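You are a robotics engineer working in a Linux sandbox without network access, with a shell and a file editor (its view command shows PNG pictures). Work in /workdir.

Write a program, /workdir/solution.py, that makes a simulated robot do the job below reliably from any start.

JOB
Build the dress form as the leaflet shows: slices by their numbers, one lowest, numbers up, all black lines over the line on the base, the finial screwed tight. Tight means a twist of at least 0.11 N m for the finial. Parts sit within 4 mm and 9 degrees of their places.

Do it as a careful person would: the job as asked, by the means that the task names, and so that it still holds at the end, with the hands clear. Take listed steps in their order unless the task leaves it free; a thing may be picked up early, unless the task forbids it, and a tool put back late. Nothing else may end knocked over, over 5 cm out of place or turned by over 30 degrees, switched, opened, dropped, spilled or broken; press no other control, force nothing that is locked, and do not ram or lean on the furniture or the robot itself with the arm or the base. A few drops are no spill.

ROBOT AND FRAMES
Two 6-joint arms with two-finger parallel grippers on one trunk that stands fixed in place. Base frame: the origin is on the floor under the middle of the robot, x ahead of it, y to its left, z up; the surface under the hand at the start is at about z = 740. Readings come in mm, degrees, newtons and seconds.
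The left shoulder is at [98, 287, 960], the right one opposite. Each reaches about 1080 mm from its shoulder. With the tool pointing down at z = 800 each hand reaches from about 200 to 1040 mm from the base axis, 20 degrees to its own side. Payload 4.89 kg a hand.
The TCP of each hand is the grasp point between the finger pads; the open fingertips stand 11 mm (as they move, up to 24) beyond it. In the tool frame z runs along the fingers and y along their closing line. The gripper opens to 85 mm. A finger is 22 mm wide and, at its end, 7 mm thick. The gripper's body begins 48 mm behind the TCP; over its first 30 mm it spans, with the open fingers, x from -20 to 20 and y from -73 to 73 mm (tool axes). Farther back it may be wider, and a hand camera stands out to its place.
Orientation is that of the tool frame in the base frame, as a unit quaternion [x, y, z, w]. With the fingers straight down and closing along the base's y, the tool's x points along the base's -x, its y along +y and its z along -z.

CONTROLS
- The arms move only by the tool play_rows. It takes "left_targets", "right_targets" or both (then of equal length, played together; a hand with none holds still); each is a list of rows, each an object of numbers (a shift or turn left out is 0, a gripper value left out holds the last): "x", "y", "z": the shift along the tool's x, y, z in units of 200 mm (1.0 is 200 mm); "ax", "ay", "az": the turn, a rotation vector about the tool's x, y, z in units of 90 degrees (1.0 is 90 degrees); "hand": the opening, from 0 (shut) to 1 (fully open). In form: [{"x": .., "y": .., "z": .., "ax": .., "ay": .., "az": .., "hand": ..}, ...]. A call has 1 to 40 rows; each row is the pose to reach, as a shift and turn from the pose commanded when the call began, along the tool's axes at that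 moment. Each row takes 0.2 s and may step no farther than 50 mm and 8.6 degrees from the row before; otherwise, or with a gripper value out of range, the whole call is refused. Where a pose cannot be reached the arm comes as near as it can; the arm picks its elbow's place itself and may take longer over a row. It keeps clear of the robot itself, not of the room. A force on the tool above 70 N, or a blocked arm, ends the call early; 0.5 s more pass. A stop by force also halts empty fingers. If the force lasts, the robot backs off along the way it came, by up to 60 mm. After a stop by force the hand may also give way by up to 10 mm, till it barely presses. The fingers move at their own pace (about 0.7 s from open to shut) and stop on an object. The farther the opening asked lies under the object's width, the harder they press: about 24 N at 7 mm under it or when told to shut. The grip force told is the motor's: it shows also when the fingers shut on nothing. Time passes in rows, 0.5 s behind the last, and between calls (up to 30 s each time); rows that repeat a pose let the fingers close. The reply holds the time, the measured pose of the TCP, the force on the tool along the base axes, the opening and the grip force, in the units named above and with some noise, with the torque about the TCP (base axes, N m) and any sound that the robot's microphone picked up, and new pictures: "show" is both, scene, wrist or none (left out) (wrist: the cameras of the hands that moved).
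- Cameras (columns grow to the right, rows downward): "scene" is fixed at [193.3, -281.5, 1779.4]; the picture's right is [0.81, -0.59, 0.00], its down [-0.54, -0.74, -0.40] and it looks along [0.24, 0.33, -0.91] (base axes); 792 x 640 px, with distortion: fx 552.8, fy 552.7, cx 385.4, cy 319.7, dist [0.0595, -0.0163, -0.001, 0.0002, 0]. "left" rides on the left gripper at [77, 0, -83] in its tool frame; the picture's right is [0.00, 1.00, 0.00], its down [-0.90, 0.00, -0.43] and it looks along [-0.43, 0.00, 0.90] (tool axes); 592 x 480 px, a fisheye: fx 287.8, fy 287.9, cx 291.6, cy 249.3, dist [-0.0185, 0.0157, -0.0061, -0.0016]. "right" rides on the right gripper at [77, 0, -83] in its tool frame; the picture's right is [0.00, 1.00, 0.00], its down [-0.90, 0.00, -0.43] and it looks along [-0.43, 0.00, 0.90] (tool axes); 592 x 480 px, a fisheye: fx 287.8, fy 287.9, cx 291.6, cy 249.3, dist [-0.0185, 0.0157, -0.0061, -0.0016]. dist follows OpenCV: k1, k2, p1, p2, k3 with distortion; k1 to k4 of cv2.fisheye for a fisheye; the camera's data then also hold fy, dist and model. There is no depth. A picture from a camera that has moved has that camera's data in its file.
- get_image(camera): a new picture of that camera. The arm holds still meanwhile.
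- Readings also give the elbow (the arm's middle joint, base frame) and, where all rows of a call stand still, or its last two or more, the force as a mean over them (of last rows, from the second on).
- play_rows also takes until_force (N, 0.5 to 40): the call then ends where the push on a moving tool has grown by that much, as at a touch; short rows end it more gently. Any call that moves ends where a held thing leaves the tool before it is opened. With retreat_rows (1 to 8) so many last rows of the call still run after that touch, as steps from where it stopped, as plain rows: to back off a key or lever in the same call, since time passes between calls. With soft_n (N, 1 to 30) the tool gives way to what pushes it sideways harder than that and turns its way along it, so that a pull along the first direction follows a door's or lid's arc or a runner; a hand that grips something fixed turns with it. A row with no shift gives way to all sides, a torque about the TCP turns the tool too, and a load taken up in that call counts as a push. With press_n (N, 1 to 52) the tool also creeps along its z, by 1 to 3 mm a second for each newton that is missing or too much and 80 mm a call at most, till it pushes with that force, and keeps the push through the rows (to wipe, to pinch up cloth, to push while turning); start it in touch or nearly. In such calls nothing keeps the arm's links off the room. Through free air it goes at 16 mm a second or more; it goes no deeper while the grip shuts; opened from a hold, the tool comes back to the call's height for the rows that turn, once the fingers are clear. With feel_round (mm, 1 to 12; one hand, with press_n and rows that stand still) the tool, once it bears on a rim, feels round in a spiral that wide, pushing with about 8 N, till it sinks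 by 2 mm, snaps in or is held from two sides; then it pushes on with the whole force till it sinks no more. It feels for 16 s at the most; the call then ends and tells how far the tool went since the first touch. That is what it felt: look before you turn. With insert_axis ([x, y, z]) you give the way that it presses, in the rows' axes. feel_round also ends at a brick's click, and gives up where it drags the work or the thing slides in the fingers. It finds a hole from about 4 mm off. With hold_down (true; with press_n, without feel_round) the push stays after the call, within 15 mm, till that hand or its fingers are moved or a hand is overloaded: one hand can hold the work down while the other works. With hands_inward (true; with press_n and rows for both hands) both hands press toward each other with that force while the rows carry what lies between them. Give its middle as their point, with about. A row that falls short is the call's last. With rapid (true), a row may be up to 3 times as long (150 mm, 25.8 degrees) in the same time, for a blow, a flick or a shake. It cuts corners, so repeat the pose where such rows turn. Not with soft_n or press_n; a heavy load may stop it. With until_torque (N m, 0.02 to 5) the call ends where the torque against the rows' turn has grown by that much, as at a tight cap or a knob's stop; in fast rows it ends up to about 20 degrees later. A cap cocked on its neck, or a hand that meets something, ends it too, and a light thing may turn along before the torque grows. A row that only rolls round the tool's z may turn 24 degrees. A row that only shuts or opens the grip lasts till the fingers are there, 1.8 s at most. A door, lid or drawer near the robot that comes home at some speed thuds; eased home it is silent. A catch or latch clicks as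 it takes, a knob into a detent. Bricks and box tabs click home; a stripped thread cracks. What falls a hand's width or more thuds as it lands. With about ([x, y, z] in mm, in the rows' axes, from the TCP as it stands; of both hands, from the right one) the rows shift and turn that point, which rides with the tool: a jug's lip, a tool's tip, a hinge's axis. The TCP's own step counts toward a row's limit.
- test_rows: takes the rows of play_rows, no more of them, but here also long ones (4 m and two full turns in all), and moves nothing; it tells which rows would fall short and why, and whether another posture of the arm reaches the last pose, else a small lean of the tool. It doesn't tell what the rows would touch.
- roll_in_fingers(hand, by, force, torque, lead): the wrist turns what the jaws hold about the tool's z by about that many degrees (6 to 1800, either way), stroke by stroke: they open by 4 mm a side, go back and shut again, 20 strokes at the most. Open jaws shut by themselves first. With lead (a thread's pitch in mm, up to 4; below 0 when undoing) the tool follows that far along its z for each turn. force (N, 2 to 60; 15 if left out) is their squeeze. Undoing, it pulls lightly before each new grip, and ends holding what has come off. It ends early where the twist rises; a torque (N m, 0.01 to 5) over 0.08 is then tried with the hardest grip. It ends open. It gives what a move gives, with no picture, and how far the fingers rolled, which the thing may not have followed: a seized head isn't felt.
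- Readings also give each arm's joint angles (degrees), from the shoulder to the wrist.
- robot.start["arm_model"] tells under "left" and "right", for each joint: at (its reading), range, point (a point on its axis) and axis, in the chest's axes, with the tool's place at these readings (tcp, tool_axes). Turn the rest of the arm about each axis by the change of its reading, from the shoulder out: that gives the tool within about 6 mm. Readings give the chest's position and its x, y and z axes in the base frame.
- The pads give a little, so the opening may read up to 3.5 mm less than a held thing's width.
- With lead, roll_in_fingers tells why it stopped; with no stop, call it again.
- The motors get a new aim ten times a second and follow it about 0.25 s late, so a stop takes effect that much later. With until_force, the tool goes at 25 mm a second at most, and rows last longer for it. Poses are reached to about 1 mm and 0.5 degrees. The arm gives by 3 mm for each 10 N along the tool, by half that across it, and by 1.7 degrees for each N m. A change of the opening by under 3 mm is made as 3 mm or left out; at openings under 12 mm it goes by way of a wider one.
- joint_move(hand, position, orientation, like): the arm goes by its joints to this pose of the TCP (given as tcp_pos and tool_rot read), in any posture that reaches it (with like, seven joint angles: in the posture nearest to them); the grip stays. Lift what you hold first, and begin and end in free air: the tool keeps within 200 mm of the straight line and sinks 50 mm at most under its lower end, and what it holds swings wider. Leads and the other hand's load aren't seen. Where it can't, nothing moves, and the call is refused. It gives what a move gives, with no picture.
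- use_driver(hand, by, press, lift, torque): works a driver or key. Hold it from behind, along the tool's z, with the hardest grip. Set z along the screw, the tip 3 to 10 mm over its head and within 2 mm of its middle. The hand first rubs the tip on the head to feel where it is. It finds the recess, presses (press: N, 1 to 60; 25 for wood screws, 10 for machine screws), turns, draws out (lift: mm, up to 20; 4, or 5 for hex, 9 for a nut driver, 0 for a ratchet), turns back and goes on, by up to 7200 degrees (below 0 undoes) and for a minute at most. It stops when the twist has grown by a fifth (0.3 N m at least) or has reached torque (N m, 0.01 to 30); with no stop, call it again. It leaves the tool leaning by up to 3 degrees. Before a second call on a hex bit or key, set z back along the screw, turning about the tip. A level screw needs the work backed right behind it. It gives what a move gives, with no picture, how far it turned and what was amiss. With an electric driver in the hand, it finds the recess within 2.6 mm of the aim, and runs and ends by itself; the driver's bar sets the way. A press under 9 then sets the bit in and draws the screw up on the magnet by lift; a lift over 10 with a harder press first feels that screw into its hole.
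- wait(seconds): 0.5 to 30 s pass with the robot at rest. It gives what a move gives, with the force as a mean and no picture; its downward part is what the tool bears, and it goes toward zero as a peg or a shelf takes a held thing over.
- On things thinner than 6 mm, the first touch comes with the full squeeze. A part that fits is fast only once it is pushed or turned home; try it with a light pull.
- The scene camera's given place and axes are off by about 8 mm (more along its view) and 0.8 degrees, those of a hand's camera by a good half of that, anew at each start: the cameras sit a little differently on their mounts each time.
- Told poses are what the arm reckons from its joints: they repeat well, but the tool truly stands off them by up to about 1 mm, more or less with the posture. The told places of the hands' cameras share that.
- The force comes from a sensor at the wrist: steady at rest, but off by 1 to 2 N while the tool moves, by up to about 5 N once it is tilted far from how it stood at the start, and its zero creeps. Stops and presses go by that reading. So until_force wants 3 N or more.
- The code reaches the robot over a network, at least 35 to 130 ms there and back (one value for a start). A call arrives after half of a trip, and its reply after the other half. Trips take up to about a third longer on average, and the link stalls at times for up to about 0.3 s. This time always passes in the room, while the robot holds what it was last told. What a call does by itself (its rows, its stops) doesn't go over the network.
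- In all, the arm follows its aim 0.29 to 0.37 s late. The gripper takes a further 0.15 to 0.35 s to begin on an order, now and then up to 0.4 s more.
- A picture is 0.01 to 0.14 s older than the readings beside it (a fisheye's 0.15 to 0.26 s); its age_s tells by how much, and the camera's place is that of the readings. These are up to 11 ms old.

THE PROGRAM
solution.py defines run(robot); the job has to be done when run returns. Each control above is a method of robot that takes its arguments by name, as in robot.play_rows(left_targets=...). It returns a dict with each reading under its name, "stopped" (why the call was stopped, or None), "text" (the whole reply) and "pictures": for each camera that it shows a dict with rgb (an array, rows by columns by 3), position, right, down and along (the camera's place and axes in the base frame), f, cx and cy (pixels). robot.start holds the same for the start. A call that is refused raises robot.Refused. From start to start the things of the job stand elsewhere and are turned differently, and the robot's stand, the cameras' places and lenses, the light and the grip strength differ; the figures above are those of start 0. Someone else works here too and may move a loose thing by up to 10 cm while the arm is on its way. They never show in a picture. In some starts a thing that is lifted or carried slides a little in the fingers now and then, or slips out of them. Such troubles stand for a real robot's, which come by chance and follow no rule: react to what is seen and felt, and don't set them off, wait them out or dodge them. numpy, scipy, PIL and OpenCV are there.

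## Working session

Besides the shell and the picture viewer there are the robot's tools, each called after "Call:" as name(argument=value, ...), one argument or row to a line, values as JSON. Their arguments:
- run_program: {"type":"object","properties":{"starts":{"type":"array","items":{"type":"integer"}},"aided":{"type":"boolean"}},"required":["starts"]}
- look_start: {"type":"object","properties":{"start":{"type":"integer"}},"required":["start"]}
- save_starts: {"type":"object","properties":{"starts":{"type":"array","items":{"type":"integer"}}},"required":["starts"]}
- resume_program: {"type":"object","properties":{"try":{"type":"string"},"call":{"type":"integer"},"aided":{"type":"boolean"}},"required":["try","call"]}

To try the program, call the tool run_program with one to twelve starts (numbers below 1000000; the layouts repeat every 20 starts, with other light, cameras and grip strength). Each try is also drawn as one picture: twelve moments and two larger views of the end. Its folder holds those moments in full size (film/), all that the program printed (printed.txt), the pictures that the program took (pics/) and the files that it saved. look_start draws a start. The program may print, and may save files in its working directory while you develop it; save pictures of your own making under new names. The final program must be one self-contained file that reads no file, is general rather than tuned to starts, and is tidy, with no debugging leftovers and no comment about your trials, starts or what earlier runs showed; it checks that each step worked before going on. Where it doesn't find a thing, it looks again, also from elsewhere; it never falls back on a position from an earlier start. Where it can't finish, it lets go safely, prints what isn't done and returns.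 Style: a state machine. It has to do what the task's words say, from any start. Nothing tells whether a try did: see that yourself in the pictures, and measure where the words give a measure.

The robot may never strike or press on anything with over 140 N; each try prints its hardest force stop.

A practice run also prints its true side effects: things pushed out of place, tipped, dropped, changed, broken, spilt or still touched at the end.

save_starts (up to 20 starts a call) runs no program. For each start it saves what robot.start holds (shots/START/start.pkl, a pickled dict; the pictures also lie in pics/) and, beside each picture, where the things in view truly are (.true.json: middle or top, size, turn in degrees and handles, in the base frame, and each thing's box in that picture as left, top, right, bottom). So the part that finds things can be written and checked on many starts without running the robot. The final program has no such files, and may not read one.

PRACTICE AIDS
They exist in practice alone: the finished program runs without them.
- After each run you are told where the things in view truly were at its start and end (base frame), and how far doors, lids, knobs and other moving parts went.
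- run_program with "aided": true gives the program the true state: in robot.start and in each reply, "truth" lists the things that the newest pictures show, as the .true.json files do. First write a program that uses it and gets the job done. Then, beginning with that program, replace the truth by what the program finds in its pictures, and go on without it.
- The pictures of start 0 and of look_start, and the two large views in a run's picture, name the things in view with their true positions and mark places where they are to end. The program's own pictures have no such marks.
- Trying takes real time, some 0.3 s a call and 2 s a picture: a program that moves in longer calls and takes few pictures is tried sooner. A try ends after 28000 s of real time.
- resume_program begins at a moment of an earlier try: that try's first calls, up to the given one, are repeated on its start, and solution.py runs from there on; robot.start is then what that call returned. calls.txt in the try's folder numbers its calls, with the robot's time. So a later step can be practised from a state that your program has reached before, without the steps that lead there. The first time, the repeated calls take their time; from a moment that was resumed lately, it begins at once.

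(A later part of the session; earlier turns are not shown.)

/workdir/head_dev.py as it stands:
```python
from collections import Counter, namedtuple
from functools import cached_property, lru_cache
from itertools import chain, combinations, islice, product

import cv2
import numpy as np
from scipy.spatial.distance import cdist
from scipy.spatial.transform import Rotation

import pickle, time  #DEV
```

```bash
cd /workdir && ls && wc -l src/*.py && cat mk.sh && ls runs
```

```text
__pycache__
cal_cache.py
dev.py
dev_motion.py
dev_tail.py
exp.py
fake.py
head_dev.py
lib.py
m1.py
m2.py
m3.py
m4.py
meas.py
mk.sh
mont.py
pics
runs
shots
solution.py
src
start0
t1.py
t10.py
t11.py
t12.py
t13.py
t2.py
t3.py
t4.py
t5.py
t6.py
t7.py
t8.py
t9.py
t_fing.py
t_fing2.py
tmp
z.py
   78 src/10_geometry.py
  144 src/20_camera.py
  139 src/30_shapes.py
   55 src/32_parts.py
   95 src/33_plan.py
  106 src/35_surroundings.py
  183 src/36_finding.py
   76 src/38_room.py
   69 src/40_kinematics.py
   33 src/42_gripper.py
   97 src/44_hand.py
  267 src/46_planning.py
  396 src/60_job.py
 1738 total
#!/bin/sh
# dev build: ./mk.sh [extra.py]
cat head_dev.py src/*.py dev_tail.py $1 > solution.py; python3 -m py_compile solution.py
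002_start3
003_start0
004_start0
004_start1
004_start10
004_start11
004_start14
004_start15
004_start16
004_start2
004_start3
004_start4
004_start7
004_start8
005_start0
005_start20
006_start0
007_start0
008_start0
009_start0
009_start1
009_start11
009_start15
```

```bash
cd /workdir && cat src/60_job.py
```

```text
# ----------------------------------------------------------------------------- the job

SURVEY = [  # for the left hand: a spot measured from the base, the tool's direction and lean, the distance
    ((110, 130), 180, 0, 380), ((90, 310), 180, 10, 280), ((-20, 330), 230, 20, 270), ((-130, 330), 270, 5, 270),
    ((-130, 170), 240, 25, 270), ((-40, 220), 170, 25, 270), ((20, 190), 115, 15, 330), ((180, 60), 150, 0, 400)]
SIDE_VIEWS = [(180, 0), (120, 25), (240, 25), (60, 25), (300, 25), (90, 5), (270, 5), (0, 25), (180, 25)]
PATIENCE = 8  # how often a state may be entered for one part


class Job:
    """The state machine: each state is a method that returns the next one."""

    def __init__(self, robot):
        self.robot = robot
        self.hands = [Hand(robot, side) for side in ("left", "right")]
        self.room = Room(robot.start["pictures"]["scene"]["position"])
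        self.planner = Planner(self.room, self.hands)
        self.name = self.grasp = self.hand = self.toward = None
        self.views, self.last_seen, self.visits = [], {}, Counter()

    def run(self):
        state = self.start
        while state:
            self.visits[self.name, state] += 1
            if self.visits[self.name, state] > PATIENCE:
                state = self.give_up
            note(f"== {self.name} {state.__name__}")  #DEV
            try:
                state = state()
            except (Trouble, self.robot.Refused) as trouble:
                note('TROUBLE', trouble)  #DEV
                state = self.recover

    # ---- getting about

    def way(self, hand, goal, opening):
        """A clear route for a hand, straight or else by way of its home; None if there is none."""
        outfit = (hand.width, [hand.part], hand.hold) if hand.part else (opening,)
        way = self.planner.route(hand, hand.aim, goal, *outfit)
        if way is None:
            legs = self.planner.route(hand, hand.home, goal, *outfit), self.planner.route(hand, hand.aim, hand.home, *outfit)
            return legs[1] + legs[0] if all(legs) else None
        return way

    def go(self, hand, goal, opening=None):
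        """Take a hand to a pose, with the other one parked; tells whether there was a clear route."""
        other = self.hands[hand is self.hands[0]]
        opening = hand.opening if opening is None else opening
        way = self.way(hand, goal, max(opening, hand.opening))
        if way is None:
            return False
        if gap(other.aim, other.home)[0] > 5:
            self.park(other)
        hand.opening = opening
        hand.move(*way)
        return True

    def park(self, hand):
        way = self.way(hand, hand.home, hand.opening)
        if way is None:
            raise Trouble("no clear way home")
        hand.move(*way)

    def look_from(self, hand, spot, toward, lean, distance):
        """A list with one picture of a spot, taken from as near this viewpoint as the room allows, or an empty one."""
        for toward, lean, more in ((toward, lean, 0), (toward, 0, 0), (180, 0, 0), (180, 0, 80)):
            T = viewpoint(spot, toward, lean, distance + more)
            if self.planner.clearance(hand, T, FULL_OPENING) > 15 and self.go(hand, T, None if hand.part else FULL_OPENING):
                return [hand.look()]
        return []

    def look_around(self, spot, distance, count):
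        """Pictures of a spot from several sides."""
        views, nearer = [], self.hands[int(spot[1] < self.room.base[1, 3])]
        for hand, (toward, lean) in product(sorted(self.hands, key=lambda hand: hand is not nearer), SIDE_VIEWS):
            T = viewpoint(spot, toward, lean, distance)
            if len(views) < count and self.planner.clearance(hand, T, FULL_OPENING) > 15 and self.go(hand, T, FULL_OPENING):
                views.append(hand.look())
        return views

    def sweep(self, hand, shift=0.0):
        """Pictures of a hand's half of the table."""
        side = -hand.arm.mirror[1]
        return [view for (x, y), toward, lean, distance in SURVEY
                for view in self.look_from(hand, self.room.base[:3, 3] + (x + shift, side * (y + shift), 0),
                                           side * (toward + shift), lean, distance)]

    def unbuilt(self):
        return [name for name in SHAPES if name not in self.room.built]

    def forget(self, name):
        if name in self.room.loose:
            self.last_seen[name] = self.room.loose.pop(name)[:3, 3]

    # ---- states: getting to know the table

    def start(self):
        for hand in self.hands:
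            hand.move(shifted(hand.aim, max(0, 1120 - hand.aim[2, 3]) * UP), hand.home)
        return self.find_room

    def find_room(self):
        room, ahead = self.room, 120 * (self.visits[None, self.find_room] - 1)
        views = []
        for hand in self.hands:
            if ahead:
                self.go(hand, shifted(hand.home, (min(ahead, 480), 0, -80)))
            views.append(hand.look())
        room.base = find_base(views, room.table)
        if room.base is None:
            return self.find_room
        room.wall = find_wall(views, room.base)
        note('base', room.base[:3, 3], 'wall', room.wall)  #DEV
        return self.survey

    def survey(self):
        room, self.views = self.room, []
        for hand in self.hands:
            views = self.sweep(hand, 15.0 * (self.visits[None, self.survey] - 1))
            grid = level_grid(room.base[:3, 3] + (0, -220 * hand.arm.mirror[1], 8), (270, 330), 1.0)
            hand.mount, agreeing = find_mount(views, grid)
            note('mount', hand.side, len(views), vec(hand.mount), agreeing)  #DEV
            if agreeing < 60:
                return self.survey
            for view in views:
                view.T = view.told @ hand.mount
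            self.views += views
        base = find_base(self.views, room.table)
        if base is None:
            return self.find_room
        line, contrast = find_line(base, best_views(self.views, base[:3, 3], 8))
        room.base = pose(base[:3, 3], turn(UP, line + 90))
        room.mats, room.leaflet = find_mats(self.views, base), find_leaflet(self.views, base)
        note('base', vec(room.base), contrast, 'mats', [vec(m) for m in room.mats], 'leaflet', room.leaflet is not None and vec(room.leaflet))  #DEV
        if contrast < 0.08 or len(room.mats) < 2 or room.leaflet is None:
            return self.survey
        room.loose = find_parts(self.unbuilt(), self.views, room, base[:3, 3], (280, 560))
        note('missing', [n for n in SHAPES if n not in room.loose]); keep_room(self)  #DEV
        return self.choose

    def search(self):
        """Look for the parts whose places aren't known: round where they were, then all over the table."""
        room = self.room

        def missing():
            return [name for name in self.unbuilt() if name not in room.loose]

        def look_near(spot, distance, half):
            views = self.look_around(np.append(spot[:2], room.table + MAT_HEIGHT), distance, 3)
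            if views:
                room.loose.update(find_parts(missing(), views, room, spot, half))
                self.views = views + self.views

        for name in missing():
            if name in self.last_seen and name not in room.loose:
                look_near(self.last_seen.pop(name), 270, 170)
        if missing():
            self.views = [view for hand in self.hands for view in self.sweep(hand, 15.0 * self.visits[self.name, self.search])]
            room.loose = find_parts(self.unbuilt(), self.views, room, room.base[:3, 3], (300, 600))
        if self.name in missing():
            plan = Plan(self.views, room.base[:3, 3] + 15 * UP, (300, 600))
            for spot in [spot for spot in plan.small_things() if room.holds(spot) and not covered(spot, room.things())][:6]:
                if self.name in missing():
                    look_near(spot, 190, 70)
        note('still missing', missing()); keep_room(self)  #DEV
        return self.plan if self.name in room.loose else self.search

    # ---- states: taking a part

    def choose(self):
        if not self.unbuilt():
            return self.finish
        self.name = self.unbuilt()[0]
        return self.plan if len(self.room.loose) == len(self.unbuilt()) or self.name in self.room.loose and self.name != "ball" else self.search

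    def plan(self):
        if self.name not in self.room.loose:
            return self.search
        self.grasp = self.planner.best_grasp(self.name, self.room.loose[self.name])
        if self.grasp is None:
            self.forget(self.name)
            return self.search
        self.hand = self.grasp.hand
        g, T = self.grasp, self.room.loose[self.name]; note('grasp', g.hand.side, vec(T), 'tool az', round(azimuth((T @ inverse(g.hold))[:, 0])), 'lean', round(180 - tilt(T @ inverse(g.hold))), g.rest is not None and round(tilt(g.rest)), g.opening)  #DEV
        return self.approach

    def approach(self):
        """Hover over the part and see that it and its neighbours still lie as they did."""
        name, hand, room = self.name, self.hand, self.room
        shape, before = SHAPES[name], room.loose[name]
        if not self.go(hand, shifted(before @ inverse(self.grasp.hold), HOVER * UP), self.grasp.opening):
            return self.plan
        view = hand.look()
        T, quality = refit(name, before, [view], room, (6, 3, 2, 1, 1))
        if not is_level(T) and gap(T @ pose(shape.middle), before @ pose(shape.middle))[0] < 3:
            T = refit(name, T, [view] * 2 + best_views(self.views, T[:3, 3], 3), room, (2, 1, 1))[0]
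        note('seen', vec(inverse(before) @ T), round(quality, 2), is_level(T)); snap(name + ' pre', view, [(shape, T)], T)  #DEV
        moved = [other for other in room.loose if other != name and has_gone(other, view, room)]
        if quality < 0.25 or is_slice(name) and tilt(T) < 60 and not shows_number(name, T, view):
            moved.append(name)
        else:
            room.loose[name] = T
        if moved:
            note('moved', moved)  #DEV
            for other in moved:
                self.forget(other)
            return self.search
        fits = is_level(T) if self.grasp.rest is None else gap(T, before)[1] < 12
        return self.grip if fits and self.planner.pick_room(hand, name, T, self.grasp.hold)[0] > 1 else self.plan

    def grip(self):
        name, hand, room = self.name, self.hand, self.room
        tool, width = room.loose[name] @ inverse(self.grasp.hold), grip_span(name)[0]
        hand.move(shifted(tool, (SHAPES[name].height + 12) * UP if SHAPES[name].height < 30 else HOVER * UP))
        self.forget(name)
        if not hand.feel(tool, 4):
            hand.set_opening(width - (SOFT_SQUEEZE if is_slice(name) else 4))
            hand.call([hand.aim] * 2)
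            if hand.squeeze > 1 and width - 8 < hand.width < width + 4:
                hand.part, hand.hold = name, self.grasp.hold
                hand.move(shifted(hand.aim, HOVER * UP))
                return self.align if self.grasp.rest is None else self.set_down
            hand.set_opening(self.grasp.opening)
        hand.move(shifted(hand.aim, HOVER * UP))
        return self.search

    def see_hold(self, view):
        """Find the held part in a picture and note how it sits between the fingers; tells whether it is there."""
        hand, name = self.hand, self.name
        shape, T = SHAPES[name], hand.T @ hand.hold
        if is_slice(name):
            shape = shape.squeezed(np.clip(hand.width / (grip_span(name)[0] + 0.3), 0.8, 1))
        axes = np.column_stack([np.cross(hand.T[:3, 1], T[:3, 2]), hand.T[:3, 1], T[:3, 2]])
        options = dict(pivot=grip_span(name)[1], axes=axes)
        seen, quality = fit(shape, T, [view], (3, 2, 1, 1), (2, 1, 1, 0.5, 2, 2), **options)
        for slip in ((0, 0, 0), (-6, 0, 0), (6, 0, 0), (0, 0, -6)) if quality < 0.4 else ():
            other, better = fit(shape, shifted(T, axes @ slip), [view], (6, 4, 2, 1, 1), (6, 1, 6, 3, 12, 8), **options)
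            if better > quality + 0.06:
                seen, quality = other, better
        note('hold', vec(inverse(pose(T[:3, 3], axes)) @ seen @ pose(rotation=T[:3, :3].T @ axes)), round(quality, 2)); snap(name + ' held', view, [(shape, seen)], seen)  #DEV
        if quality > 0.2:
            hand.hold = inverse(hand.T) @ seen
        return quality > 0.2

    def set_down(self):
        """Put the held part on a free spot."""
        name, hand, room = self.name, self.hand, self.room
        rest = np.eye(3) if self.grasp.rest is None else self.grasp.rest
        goal = self.planner.destination(hand, name, hand.hold, rest, hand.aim)
        if goal is None or not self.go(hand, goal[1]):
            raise Trouble("no place for the part")
        T = goal[0]
        self.see_hold(hand.look())
        tool = T @ inverse(hand.hold)
        hand.move(shifted(tool, 8 * UP))
        hand.feel(shifted(tool, -2 * UP), 3, 1.5)
        hand.part = None
        hand.set_opening(grip_span(name)[0] + 16)
        hand.move(shifted(hand.aim, (HOVER + SHAPES[name].radius * (tilt(T) > 30)) * UP))
        room.loose[name] = T if tilt(T) > 25 else pose(apply(T, (0, 0, 0)) - (T[2, 3] - apply(T, SHAPES[name].wall)[..., 2].min()) * UP, turn(UP, azimuth(T[:, 0])))
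        if tilt(T) > 25:
            self.forget(name)
        return self.plan

    # ---- states: putting a part on the rod

    def on_rod(self, height):
        """The tool pose at which the held part is on the rod's line at this height."""
        return self.room.base @ pose(height * UP) @ self.seat @ inverse(self.hand.hold)

    def height(self):
        return (inverse(self.room.base) @ self.hand.T @ self.hand.hold)[2, 3]

    def align(self):
        """Beside the rod's end, see where it and the held part are."""
        name, hand, room = self.name, self.hand, self.room
        goal = self.planner.destination(hand, name, hand.hold, None, hand.aim)
        if goal is None or not self.go(hand, goal[1]):
            return self.set_down
        self.seat, view = goal[0], hand.look()
        if not self.see_hold(view):
            return self.set_down
        if self.planner.threading_room(hand, name, hand.hold, self.seat) < 3:
            return self.set_down
        view.hide(apply(hand.T @ hand.hold, SHAPES[name].wall.reshape(-1, 3)))
        rod = rod_end(max(225, room.next_seat() + 2))
        base, quality = fit(rod, room.base, [view], (4, 2, 1, 1), (5, 5, 0.01, 0.001, 0.001, 0.01), (ROD_TOP - 5) * UP)
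        note('rod', vec(inverse(room.base) @ base), round(quality, 2)); snap(name + ' rod', view, [(rod, base)], base @ pose(260 * UP))  #DEV
        if quality < 0.15:
            return self.find_base_again
        room.base = pose((*base[:2, 3], room.table), room.base[:3, :3])
        return self.screw if name == "finial" else self.thread

    def find_base_again(self):
        room, hand = self.room, self.hand
        views = [view for toward in (130, 180, 230) for view in self.look_from(hand, room.base[:3, 3], toward, 15, 480)]
        base = find_base(views, room.table)
        if base is not None:
            room.base = pose(base[:3, 3], turn(UP, find_line(base, views)[0] + 90))
        return self.align

    def feel_for_hole(self):
        hand = self.hand
        hand.call([hand.aim], press_n=5, feel_round=3, insert_axis=(-hand.aim[2, :3]).tolist())

    def thread(self):
        """Bring the part's hole over the stud and down past the rod's shoulder."""
        hand = self.hand
        hand.move(self.on_rod(ROD_TOP + 10), self.on_rod(ROD_TOP + 2), pace=0.5)
        note('rel', vec(inverse(self.seat) @ inverse(self.room.base) @ hand.T @ hand.hold), 'tool', hand.T[:3, 1] @ (hand.T[:3, 3] - self.on_rod(ROD_TOP)[:3, 3]))  #DEV
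        if hand.feel(self.on_rod(ROD_TOP - 4), 3, 1):
            note('BLOCKED at', self.height())  #DEV
            self.feel_for_hole()
            note('felt to', vec(inverse(self.seat) @ inverse(self.room.base) @ hand.T @ hand.hold))  #DEV
            if self.height() > ROD_TOP - 5:
                hand.move(shifted(hand.aim, 15 * UP), pace=0.3)
                return self.align
        return self.lower

    def lower(self):
        """Guide the part down the rod until it sits."""
        hand, seat = self.hand, self.room.next_seat()

        def down_to(height):
            return shifted(hand.aim, (height - self.height()) * UP)

        past = max(seat + 4, ROD_SHOULDER - 18)
        if self.height() > past and hand.feel(down_to(past), 6, 2):
            note('SHOULDER at', self.height())  #DEV
            self.feel_for_hole()
            if self.height() > past + 2:
                hand.move(down_to(ROD_TOP + 10), pace=0.3)
                return self.align
        if self.height() > seat + 14:
            hand.move(down_to(seat + 10), pace=0.4)
        hand.feel(down_to(seat - 3), 3, 1.5)
        note('seated at', self.height() - seat)  #DEV
        return self.release

    def release(self):
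        """Let go, draw back, and see that the part sits where it belongs."""
        name, hand, room = self.name, self.hand, self.room
        hand.part = None
        hand.set_opening(grip_span(name)[0] + 14)
        hand.move(hand.aim @ pose(-70 * UP))
        view, place = hand.look(), pose(room.next_seat() * UP) @ self.seat
        T, quality = fit(SHAPES[name], room.base @ place, [view], (3, 2, 1, 1), (0.5, 0.5, 4, 1, 1, 2))
        note('built', vec(inverse(room.base @ place) @ T), round(quality, 2)); snap(name + ' built', view, [(SHAPES[name], T)], T)  #DEV
        room.built[name] = place
        return self.choose

    def screw(self):
        hand = self.hand
        hand.move(self.on_rod(ROD_TOP + 10), self.on_rod(ROD_TOP + 2), pace=0.5)
        hand.feel(self.on_rod(ROD_TOP - 8), 3, 1)
        note('finial at', self.height())  #DEV
        hand.call([hand.aim], press_n=5, feel_round=2)
        note('finial at', self.height(), hand.reply['text'][:300])  #DEV
        for _ in range(4):
            hand.read(self.robot.roll_in_fingers(hand=hand.side, by=1800, force=20, torque=0.16, lead=1.0))
            note(self.height(), hand.reply['stopped'], hand.reply['text']); snap('screw', hand.look(), [], hand.T @ hand.hold)  #DEV
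            if hand.reply["stopped"]:
                break
        hand.part, hand.aim, hand.opening = None, hand.T, hand.width
        hand.set_opening(50)
        hand.move(shifted(hand.aim, 60 * UP))
        self.room.built["finial"] = pose(self.room.next_seat() * UP)
        return self.choose

    # ---- states: the end, and trouble

    def recover(self):
        """After a move that went wrong: get clear, and go on from what is now in the hand."""
        hand = self.hand
        if hand is None:
            return self.start
        hand.call([hand.aim] * 2)
        if hand.part and hand.squeeze > 0.8:
            hand.move(shifted(hand.aim, max(20, ROD_TOP + 15 - self.height()) * UP), pace=0.4)
            return self.set_down
        if hand.part:
            self.last_seen[hand.part], hand.part = hand.T[:3, 3], None
        hand.move(hand.aim @ pose(-50 * UP), pace=0.5)
        return self.plan

    def finish(self):
        for hand in self.hands:
            self.park(hand)
        print("The dress form is built.")

    def give_up(self):
        print("Not done:", ", ".join(self.unbuilt()))


def run(robot):
    Job(robot).run()
```

```bash
cd /workdir && cat head_dev.py src/10* src/20* src/30* src/32*
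```

```text
from collections import Counter, namedtuple
from functools import cached_property, lru_cache
from itertools import chain, combinations, islice, product

import cv2
import numpy as np
from scipy.spatial.distance import cdist
from scipy.spatial.transform import Rotation

import pickle, time  #DEV
# ----------------------------------------------------------------------------- geometry

UP = np.array([0.0, 0.0, 1.0])


def unit(v):
    v = np.asarray(v, float)
    return v / np.maximum(np.linalg.norm(v, axis=-1, keepdims=True), 1e-12)


def heading(degrees):
    """The level unit vector that points this way."""
    return np.array([np.cos(np.radians(degrees)), np.sin(np.radians(degrees)), 0.0])


def azimuth(v):
    return float(np.degrees(np.arctan2(v[1], v[0])))


def angle_between(a, b):
    return float(np.degrees(np.arccos(np.clip(unit(a) @ unit(b), -1, 1))))


def wrapped(degrees, period=360.0):
    return (degrees + period / 2) % period - period / 2


def turn(axis, degrees):
    return Rotation.from_rotvec(unit(axis) * np.radians(degrees)).as_matrix()


def swing(a, b):
    """The shortest rotation that takes direction a to direction b."""
    axis = np.cross(a, b)
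    if np.linalg.norm(axis) < 1e-9:
        axis = np.cross(a, [0.6, 0.8, 0.0])
    return turn(axis, angle_between(a, b))


def pose(position=(0, 0, 0), rotation=None):
    T = np.eye(4)
    T[:3, 3] = position
    if rotation is not None:
        T[:3, :3] = rotation
    return T


def inverse(T):
    return pose(-T[:3, :3].T @ T[:3, 3], T[:3, :3].T)


def apply(T, points):
    return np.asarray(points, float) @ T[:3, :3].T + T[:3, 3]


def shifted(T, shift):
    return pose(T[:3, 3] + shift, T[:3, :3])


def nudge(v):
    """A small motion: three shifts (mm) and a rotation vector (degrees)."""
    return pose(v[:3], Rotation.from_rotvec(v[3:], degrees=True).as_matrix())


def gap(A, B):
    """Distance (mm) and angle (degrees) between two poses."""
    cosine = (np.trace(A[:3, :3].T @ B[:3, :3]) - 1) / 2
    return float(np.linalg.norm(A[:3, 3] - B[:3, 3])), float(np.degrees(np.arccos(np.clip(cosine, -1, 1))))


def tool_axes(toward, lean):
    """Fingers leaning from straight down toward an azimuth, jaws level, the camera on the upper side."""
    ahead, a = heading(toward), np.radians(lean)
    z = ahead * np.sin(a) - UP * np.cos(a)
    x = ahead * np.cos(a) + UP * np.sin(a)
    return np.column_stack([x, np.cross(z, x), z])


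# ----------------------------------------------------------------------------- cameras

class View:
    """One picture with the place of its camera."""

    def __init__(self, picture):
        self.rgb = np.ascontiguousarray(picture["rgb"], np.uint8)
        self.told = pose(picture["position"], Rotation.from_matrix(
            np.column_stack([picture["right"], picture["down"], picture["along"]])).as_matrix())
        self.T = self.told
        self.focal = np.array([picture["f"], picture.get("fy", picture["f"])])
        self.centre = np.array([picture["cx"], picture["cy"]])
        self.dist = np.array(picture.get("dist", np.zeros(5)), float)
        self.fisheye = picture.get("model") == "fisheye"
        self.hidden = np.zeros(self.rgb.shape[:2], np.uint8)

    @property
    def eye(self):
        return self.T[:3, 3]

    @cached_property
    def tones(self):
        """Logarithmic colours: a shadow shifts the three channels alike."""
        return np.log(cv2.GaussianBlur(self.rgb.astype(np.float32), (0, 0), 0.6) + 12)

    def project(self, points):
        local = (points - self.eye) @ self.T[:3, :3]
        x, y, z = local[..., 0], local[..., 1], local[..., 2]
        d = self.dist
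        if self.fisheye:
            r = np.hypot(x, y) + 1e-9
            a = np.minimum(np.arctan2(r, z), 1.4)
            a2 = a * a
            scale = a * (1 + a2 * (d[0] + a2 * (d[1] + a2 * (d[2] + a2 * d[3])))) / r
            u, v = x * scale, y * scale
        else:
            x, y = x / np.maximum(z, 1e-3), y / np.maximum(z, 1e-3)
            r2 = np.minimum(x * x + y * y, 2.0)
            scale = 1 + r2 * (d[0] + r2 * (d[1] + r2 * d[4]))
            u = x * scale + 2 * d[2] * x * y + d[3] * (r2 + 2 * x * x)
            v = y * scale + d[2] * (r2 + 2 * y * y) + 2 * d[3] * x * y
        return np.stack([u, v], -1) * self.focal + self.centre

    def rays(self, pixels):
        """Directions of sight in the camera's own axes."""
        K = np.array([[self.focal[0], 0, self.centre[0]], [0, self.focal[1], self.centre[1]], [0, 0, 1]])
        undo = cv2.fisheye.undistortPoints if self.fisheye else cv2.undistortPoints
        flat = undo(np.asarray(pixels, float).reshape(-1, 1, 2), K, self.dist).reshape(-1, 2)
        return unit(np.column_stack([flat, np.ones(len(flat))]))

    def sees(self, pixels):
        """Which pixels lie in the picture and are not covered by the hand."""
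        height, width = self.hidden.shape
        u, v = pixels[..., 0], pixels[..., 1]
        inside = (u > 2) & (v > 2) & (u < width - 3) & (v < height - 3)
        if self.fisheye:
            inside &= np.hypot(u - self.centre[0], v - self.centre[1]) < 1.03 * self.focal[0]
        rows, columns = np.clip(v, 0, height - 1).astype(int), np.clip(u, 0, width - 1).astype(int)
        return inside & (self.hidden[rows, columns] == 0)

    def sample(self, pixels, image=None):
        image = self.tones if image is None else image
        count = int(np.prod(pixels.shape[:-1]))
        grid = np.zeros((-(-count // 1024) * 1024, 2), np.float32)
        grid[:count] = pixels.reshape(-1, 2)
        values = cv2.remap(image, grid.reshape(-1, 1024, 2), None, cv2.INTER_LINEAR, borderMode=cv2.BORDER_REPLICATE)
        return values.reshape(len(grid), -1)[:count].reshape(pixels.shape[:-1] + image.shape[2:])

    def plan(self, points, image=None):
        """The picture's values at these points of the room, and where they are valid."""
        pixels = self.project(points)
        return self.sample(pixels, image), self.sees(pixels)

    def hide(self, corners):
        """Mark what lies behind a convex piece of the hand."""
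        outline = cv2.convexHull(self.project(corners).astype(np.int32))
        cv2.fillConvexPoly(self.hidden, outline, 1)


def level_grid(centre, half, step):
    """Points of a level square or rectangle: rows run along x and columns along y."""
    half = np.broadcast_to(half, 2)
    xs, ys = (np.arange(-int(h / step), int(h / step) + 1) * step for h in half)
    return np.stack(np.broadcast_arrays(xs[:, None], ys[None, :], 0.0), -1).astype(np.float32) + np.float32(centre)


def shared_spots(views, grid):
    """Pixel pairs that show the same spot of the table in two views."""
    sift = cv2.SIFT_create(1500, contrastThreshold=0.015)
    plans, features = [], []
    for view in views:
        rgb, valid = view.plan(grid, view.rgb)
        valid &= unit(view.eye - grid)[..., 2] > 0.6
        plans.append(cv2.cvtColor(rgb, cv2.COLOR_RGB2GRAY))
        keys, descriptors = sift.detectAndCompute(plans[-1], cv2.erode(valid.astype(np.uint8), np.ones((15, 15))))
        features.append((np.float32([key.pt for key in keys]), descriptors))
    along_columns, along_rows = grid[0, 1] - grid[0, 0], grid[1, 0] - grid[0, 0]
    pairs = []
    for i, j in combinations(range(len(views)), 2):
        (spots_i, marks_i), (spots_j, marks_j) = features[i], features[j]
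        if len(spots_i) < 10 or len(spots_j) < 10:
            continue
        near = (np.linalg.norm(spots_i[:, None] - spots_j[None], axis=2) < 30).astype(np.uint8)
        found = [m[0] for m in cv2.BFMatcher().knnMatch(marks_i, marks_j, k=2, mask=near)
                 if m and m[0].distance < 220 and (len(m) == 1 or m[0].distance < 0.7 * m[1].distance)]
        if len(found) < 8:
            continue
        spots = spots_i[[m.queryIdx for m in found]], spots_j[[m.trainIdx for m in found]]
        pixels = [views[k].project(grid[0, 0] + s[:, :1] * along_columns + s[:, 1:] * along_rows)
                  for k, s in zip((i, j), spots)]
        pairs.append((i, j, views[i].rays(pixels[0]), views[j].rays(pixels[1])))
    return pairs


def find_mount(views, grid):
    """How a hand's camera sits off its told place: the shift that makes rays to shared spots meet.

    Returns that correction and how many pairs of rays meet under it.
    """
    pairs = shared_spots(views, grid)
    if not pairs:
        return np.eye(4), 0

    def misses(v):
        cameras = [view.told @ nudge(v[:6]) @ nudge(own) for view, own in zip(views, v[6:].reshape(-1, 6))]
        angles = []
        for i, j, rays_i, rays_j in pairs:
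            a, b = rays_i @ cameras[i][:3, :3].T, rays_j @ cameras[j][:3, :3].T
            line = unit(cameras[j][:3, 3] - cameras[i][:3, 3])
            size = np.sqrt(2 - (a @ line) ** 2 - (b @ line) ** 2)
            angles.append(np.cross(a, b) @ line / size * views[i].focal[0])
        return np.concatenate(angles)

    spread = np.concatenate([[5, 5, 5, 0.6, 0.6, 0.6], np.tile([0.15, 0.15, 0.15, 0.02, 0.02, 0.02], len(views))])
    v = np.zeros(len(spread))
    for scale in (3.0, 1.5, 0.7, 0.4, 0.4):
        residual = misses(v)
        slopes = np.column_stack([(misses(v + step) - residual) / 0.01 for step in 0.01 * np.eye(len(v))])
        weight = 1 / (1 + (residual / scale) ** 2) ** 2 / (2 * scale) ** 2
        v -= np.linalg.solve(slopes.T @ (weight[:, None] * slopes) + np.diag(spread ** -2.0),
                             slopes.T @ (weight * residual) + v / spread ** 2)
    return nudge(v[:6]), int((np.abs(misses(v)) < 0.7).sum())


# ----------------------------------------------------------------------------- shapes and their fit to pictures

def circle_mark(radius, z, facing=1):
    """Edge points (place, tangent, inside's brightness, facing) of a circle on a flat face."""
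    count = max(16, int(2 * radius))
    a = np.arange(count) * 2 * np.pi / count
    step = 2 * np.pi * radius / count
    return [(radius * c, radius * s, z, -s * step, c * step, 0, 0, facing) for c, s in zip(np.cos(a), np.sin(a))]


def box_mark(x0, x1, y0, y1, z, shade, sides=(0, 1, 2, 3), facing=1):
    """Edge points of a rectangle on a flat face; shade tells whether it is lighter (1) or darker (-1)."""
    corners = np.array([[x0, y0, z], [x1, y0, z], [x1, y1, z], [x0, y1, z], [x0, y0, z]])
    points = []
    for side in sides:
        start, run = corners[side], corners[side + 1] - corners[side]
        count = max(2, int(np.linalg.norm(run) / 2))
        points += [(*(start + run * (k + 1) / (count + 1)), *(run / count), shade, facing) for k in range(count)]
    return points


class Shape:
    """A thing in its own frame: the origin is the lower end of its hole and z runs up the hole.

    Its wall is lofted through rings (height, half length, half width, shift along y, squareness).
    """

    def __init__(self, rings, marks=()):
        self.rings = np.array([ring if len(ring) == 5 else (*ring, ring[1], 0, 2) for ring in rings], float)
        self.marks = np.array(marks, float).reshape(-1, 8)
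        self.height = self.rings[-1, 0]
        self.radius = self.rings[:, 1].max()
        self.footprint = 4 * self.radius * self.rings[:, 2].max()
        z, a, b, shift, power = self.rings.T[:, :, None]
        angles = np.arange(48) * np.pi / 24
        scale = (np.abs(np.cos(angles)) ** power + np.abs(np.sin(angles)) ** power) ** (-1 / power)
        self.wall = np.stack([a * np.cos(angles) * scale, shift + b * np.sin(angles) * scale, z + 0 * scale], -1)
        self.around = (np.roll(self.wall, -1, 1) - np.roll(self.wall, 1, 1)) / 2
        self.rise = np.diff(self.wall, axis=0)
        lid = np.broadcast_to(UP, (1, 48, 3))
        self.normals = np.concatenate([-lid, unit(np.cross(self.around[1:] + self.around[:-1], self.rise)), lid])
        self.sharp = (self.normals[1:] * self.normals[:-1]).sum(-1) < 0.6
        self.middle = np.array([0, 0, self.height / 2])

    def squeezed(self, share):
        """The same shape pressed together to this share of its width."""
        return Shape(self.rings * (1, 1, share, share, 1), self.marks * (1, share, 1, 1, share, 1, 1, 1))

    def distance(self, points):
        """About how far these points lie outside the shape; below zero inside it."""
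        z = points[..., 2]
        a, b, shift, power = (np.interp(z, self.rings[:, 0], column) for column in self.rings.T[1:])
        x, y = np.abs(points[..., 0]) + 1e-6, np.abs(points[..., 1] - shift)
        size = ((x / a) ** power + (y / b) ** power) ** (1 / power)
        return np.maximum(np.hypot(x, y) * (1 - 1 / size), np.maximum(self.rings[0, 0] - z, z - self.height))

    def edges(self, eye):
        """Outline, creases and marks seen from the eye: places, tangents as long as their share, and shades."""
        facing = (self.normals * (eye - np.concatenate([self.wall[:1], self.wall]))).sum(-1)
        below, above = facing[:-1] > 0, facing[1:] > 0
        shown = (below != above) | (below & above & self.sharp)
        points, tangents = [self.wall[shown]], [self.around[shown]]
        here, beside = facing[1:-1], np.roll(facing[1:-1], -1, 1)
        for band, k in zip(*np.nonzero((here > 0) != (beside > 0))):
            share = here[band, k] / (here[band, k] - beside[band, k])
            foot, head = self.wall[band:band + 2, k] * (1 - share) + self.wall[band:band + 2, (k + 1) % 48] * share
            count = int(np.clip(np.linalg.norm(head - foot) / 2, 1, 40))
            points.append(foot + (head - foot) * (np.arange(count)[:, None] + 0.5) / count)
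            tangents.append(np.tile((head - foot) / count, (count, 1)))
        points, tangents = np.concatenate(points), np.concatenate(tangents)
        sight = points[:, None] + unit(eye - points)[:, None] * np.array([1.5, 4, 7, 11, 17, 26, 40])[:, None]
        clear = (self.distance(sight) > -0.3).all(1)
        marks = self.marks[(unit(eye - self.marks[:, :3])[:, 2] * self.marks[:, 7]) > 0.25]
        return (np.concatenate([points[clear], marks[:, :3]]), np.concatenate([tangents[clear], marks[:, 3:6]]),
                np.concatenate([np.zeros(clear.sum()), marks[:, 6]]))


def trace(shape, T, view, reach):
    """Search across each edge of the shape, up to reach mm, for the picture's edge.

    Each row holds: place, direction of search, offset found (mm), its clarity (0 to 1), pixel size, length in pixels.
    """
    points, tangents, shades = shape.edges(apply(inverse(T), view.eye))
    points, tangents = apply(T, points), tangents @ T[:3, :3].T
    pixel = np.linalg.norm(points - view.eye, axis=1) / view.focal[0]
    across = np.cross(tangents, unit(points - view.eye))
    length = np.linalg.norm(across, axis=1) / pixel
    span = max(2, int(round(reach / pixel.mean()))) if len(points) else 2
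    steps = np.arange(-span - 2, span + 3)
    pixels = view.project(points[:, None] + (unit(across) * pixel[:, None])[:, None] * steps[:, None])
    seen = view.sees(pixels[:, span:span + 5:2]).all(1)
    if seen.sum() < 4:
        return np.zeros((0, 10))
    points, across, shades, pixel, length, pixels = (a[seen] for a in (points, across, shades, pixel, length, pixels))
    tones = view.sample(pixels)
    rgb = np.exp(tones)
    slope = np.linalg.norm(rgb[:, 2:] - rgb[:, :-2], axis=2)
    change = tones[:, 3:-1] - tones[:, 1:-3]
    light = change.mean(2)
    contrast = np.hypot(light, 2.5 * change.std(2))
    before, peak, after = slope[:, :-2], slope[:, 1:-1], slope[:, 2:]
    clarity = contrast / (contrast + 0.12) * (contrast > 0.03)
    clarity *= (peak >= before) & (peak > after) & (shades[:, None] * light >= 0) & view.sees(pixels[:, 2:-2])
    best = (clarity * np.exp(-0.7 * (steps[2:-2] / span) ** 2)).argmax(1)
    before, peak, after, clarity = (a[np.arange(len(best)), best] for a in (before, peak, after, clarity))
    offset = best - span + np.clip((after - before) / (2 * (2 * peak - before - after) + 1e-6), -0.5, 0.5)
    return np.column_stack([points, unit(across), offset * pixel, clarity, pixel, length])


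def support(rows):
    """How much of the searched outline lies on clear edges (0 to 1)."""
    offset, clarity, pixel, length = rows[:, 6:].T
    return float((clarity * np.exp(-(offset / (0.25 + 0.7 * pixel)) ** 2)) @ length / (length.sum() + 20))


def fit(shape, T, views, reaches=(5, 3, 1.5, 1, 1), spread=(20, 20, 20, 20, 20, 20), pivot=None, axes=None):
    """Move a shape's pose until its edges lie on those of the pictures; returns the pose and its support.

    Spread says how far the pose is expected to move: along and about these axes, in mm and degrees.
    """
    pivot = shape.middle if pivot is None else pivot
    frame = np.kron(np.eye(2), np.eye(3) if axes is None else axes)
    stiffness, moved = frame / np.square(spread) @ frame.T, np.zeros(6)
    for reach in reaches:
        rows = np.concatenate([trace(shape, T, view, reach) for view in views] + [np.zeros((0, 10))])
        centre = apply(T, pivot)
        offset, clarity, pixel, length = rows[:, 6:].T
        slopes = np.column_stack([rows[:, 3:6], np.cross(rows[:, :3] - centre, rows[:, 3:6]) * np.pi / 180])
        v = np.zeros(6)
        for tolerance in (reach, reach / 2, reach / 4, reach / 4):
            weight = clarity ** 2 * np.minimum(length, 8) / (4 * pixel) ** 2
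            weight = weight / (1 + ((offset - slopes @ v) / (tolerance + 0.5 * pixel)) ** 2) ** 2
            v = np.linalg.solve(slopes.T @ (weight[:, None] * slopes) + stiffness,
                                slopes.T @ (weight * offset) - stiffness @ moved)
        moved += v
        T = pose(centre) @ nudge(v) @ pose(-centre) @ T
    return T, support(np.concatenate([trace(shape, T, view, 1) for view in views] + [np.zeros((0, 10))]))


# ----------------------------------------------------------------------------- the kit (mm)

SLOT_LENGTH, SLOT_WIDTH, BORE = 12.6, 6.6, 14.0
SLICE_HEIGHT, SQUARENESS, DISH_FLOOR = 12.0, 2.29, 3.0
BODY_SECTIONS = [  # half length, half width and shift of the body between one slice and the next
    (35.3, 22.6, 1.2), (37.5, 24.9, 2.1), (36.5, 24.3, 2.0), (34.0, 22.35, 1.05), (29.5, 19.55, 0.0),
    (25.8, 17.5, -0.7), (26.7, 17.8, -0.6), (29.3, 19.9, -0.85), (31.75, 23.9, -3.4), (33.5, 24.9, -3.6),
    (35.0, 21.8, -1.0), (38.7, 17.75, 0.5), (18.7, 14.0, 0.5)]
BASE_TOP, ROD_SHOULDER, ROD_TOP = 20.0, 257.0, 269.8


def label_box(number):
    return (6.7, 17.0, -5.0, 5.0) if number == 12 else (6.75, 24.0, -7.55, 7.55)


def slot_marks(height, shade, sides=(0, 1, 2, 3)):
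    box = (-SLOT_LENGTH / 2, SLOT_LENGTH / 2, -SLOT_WIDTH / 2, SLOT_WIDTH / 2)
    return box_mark(*box, height, shade, sides) + box_mark(*box, 0, 0, facing=-1)


def bore_marks(height):
    return circle_mark(BORE / 2, height) + circle_mark(BORE / 2, 0, -1)


def slice_shape(number):
    lower, upper = BODY_SECTIONS[number - 1:number + 1]
    marks = (slot_marks(SLICE_HEIGHT, -1, (0, 2, 3)) + box_mark(*label_box(number), SLICE_HEIGHT, 1)
             + box_mark(-1.33, 1.33, upper[2] - upper[1], -5.1, SLICE_HEIGHT, -1, (1, 2, 3)))
    return Shape([(0, *lower, SQUARENESS), (SLICE_HEIGHT, *upper, SQUARENESS)], marks)


SHAPES = {
    "ball": Shape([(0, 12.9), (3, 12.5), (7, 15.1), (10.5, 16.4), (14, 17.2), (17.5, 16.7), (21, 15.5), (25.2, 13.1),
                   (28, 12.5)], bore_marks(28)),
    "dish": Shape([(0, 14), (3.9, 27.9), (12, 28.4)],
                  circle_mark(26.4, 12) + circle_mark(BORE / 2, DISH_FLOOR) + circle_mark(BORE / 2, 0, -1)),
    "column": Shape([(0, 13.9), (2.7, 13.9), (4.7, 12.8), (17.5, 11.6), (29.2, 10.7), (31.2, 12.5), (35, 12.5)],
                    bore_marks(35)),
    "plate": Shape([(0, 33.2, 20.3, 0, 2.33), (1.6, 34.5, 21.5, 0, 2.33), (9, 34.6, 21.6, 0, 2.33)], slot_marks(9, 0)),
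    **{f"slice {number}": slice_shape(number) for number in range(1, 13)},
    "neck": Shape([(0, 12.3), (14, 12.3)], bore_marks(14)),
    "cap": Shape([(0, 13.7), (6.9, 13.9), (8.9, 7.2)], bore_marks(8.9)),
    "finial": Shape([(0, 8.7), (8.5, 8.4)] + [(18.5 + 13 * np.sin(a), 13 * np.cos(a))
                                              for a in np.radians(np.arange(-37.5, 85, 15))]),
}
BASE = Shape([(0, 57.6), (8.7, 57.6), (12.1, 53.4), (16, 30), (18, 8)])
ROD = Shape([(0, 6.7), (ROD_TOP, 6.7)])


def rod_end(lowest):
    """The rod above a height: a flat bar that tapers to the threaded stud."""
    bar = [(min(lowest, ROD_SHOULDER - 1), 6, 2.9, 0, 30), (ROD_SHOULDER, 6, 2.9, 0, 30)] * (lowest < ROD_SHOULDER)
    return Shape(bar + [(261.8, 3, 2.8, 0, 30), (261.9, 2.95), (ROD_TOP - 0.7, 2.95), (ROD_TOP, 2.5)])
```

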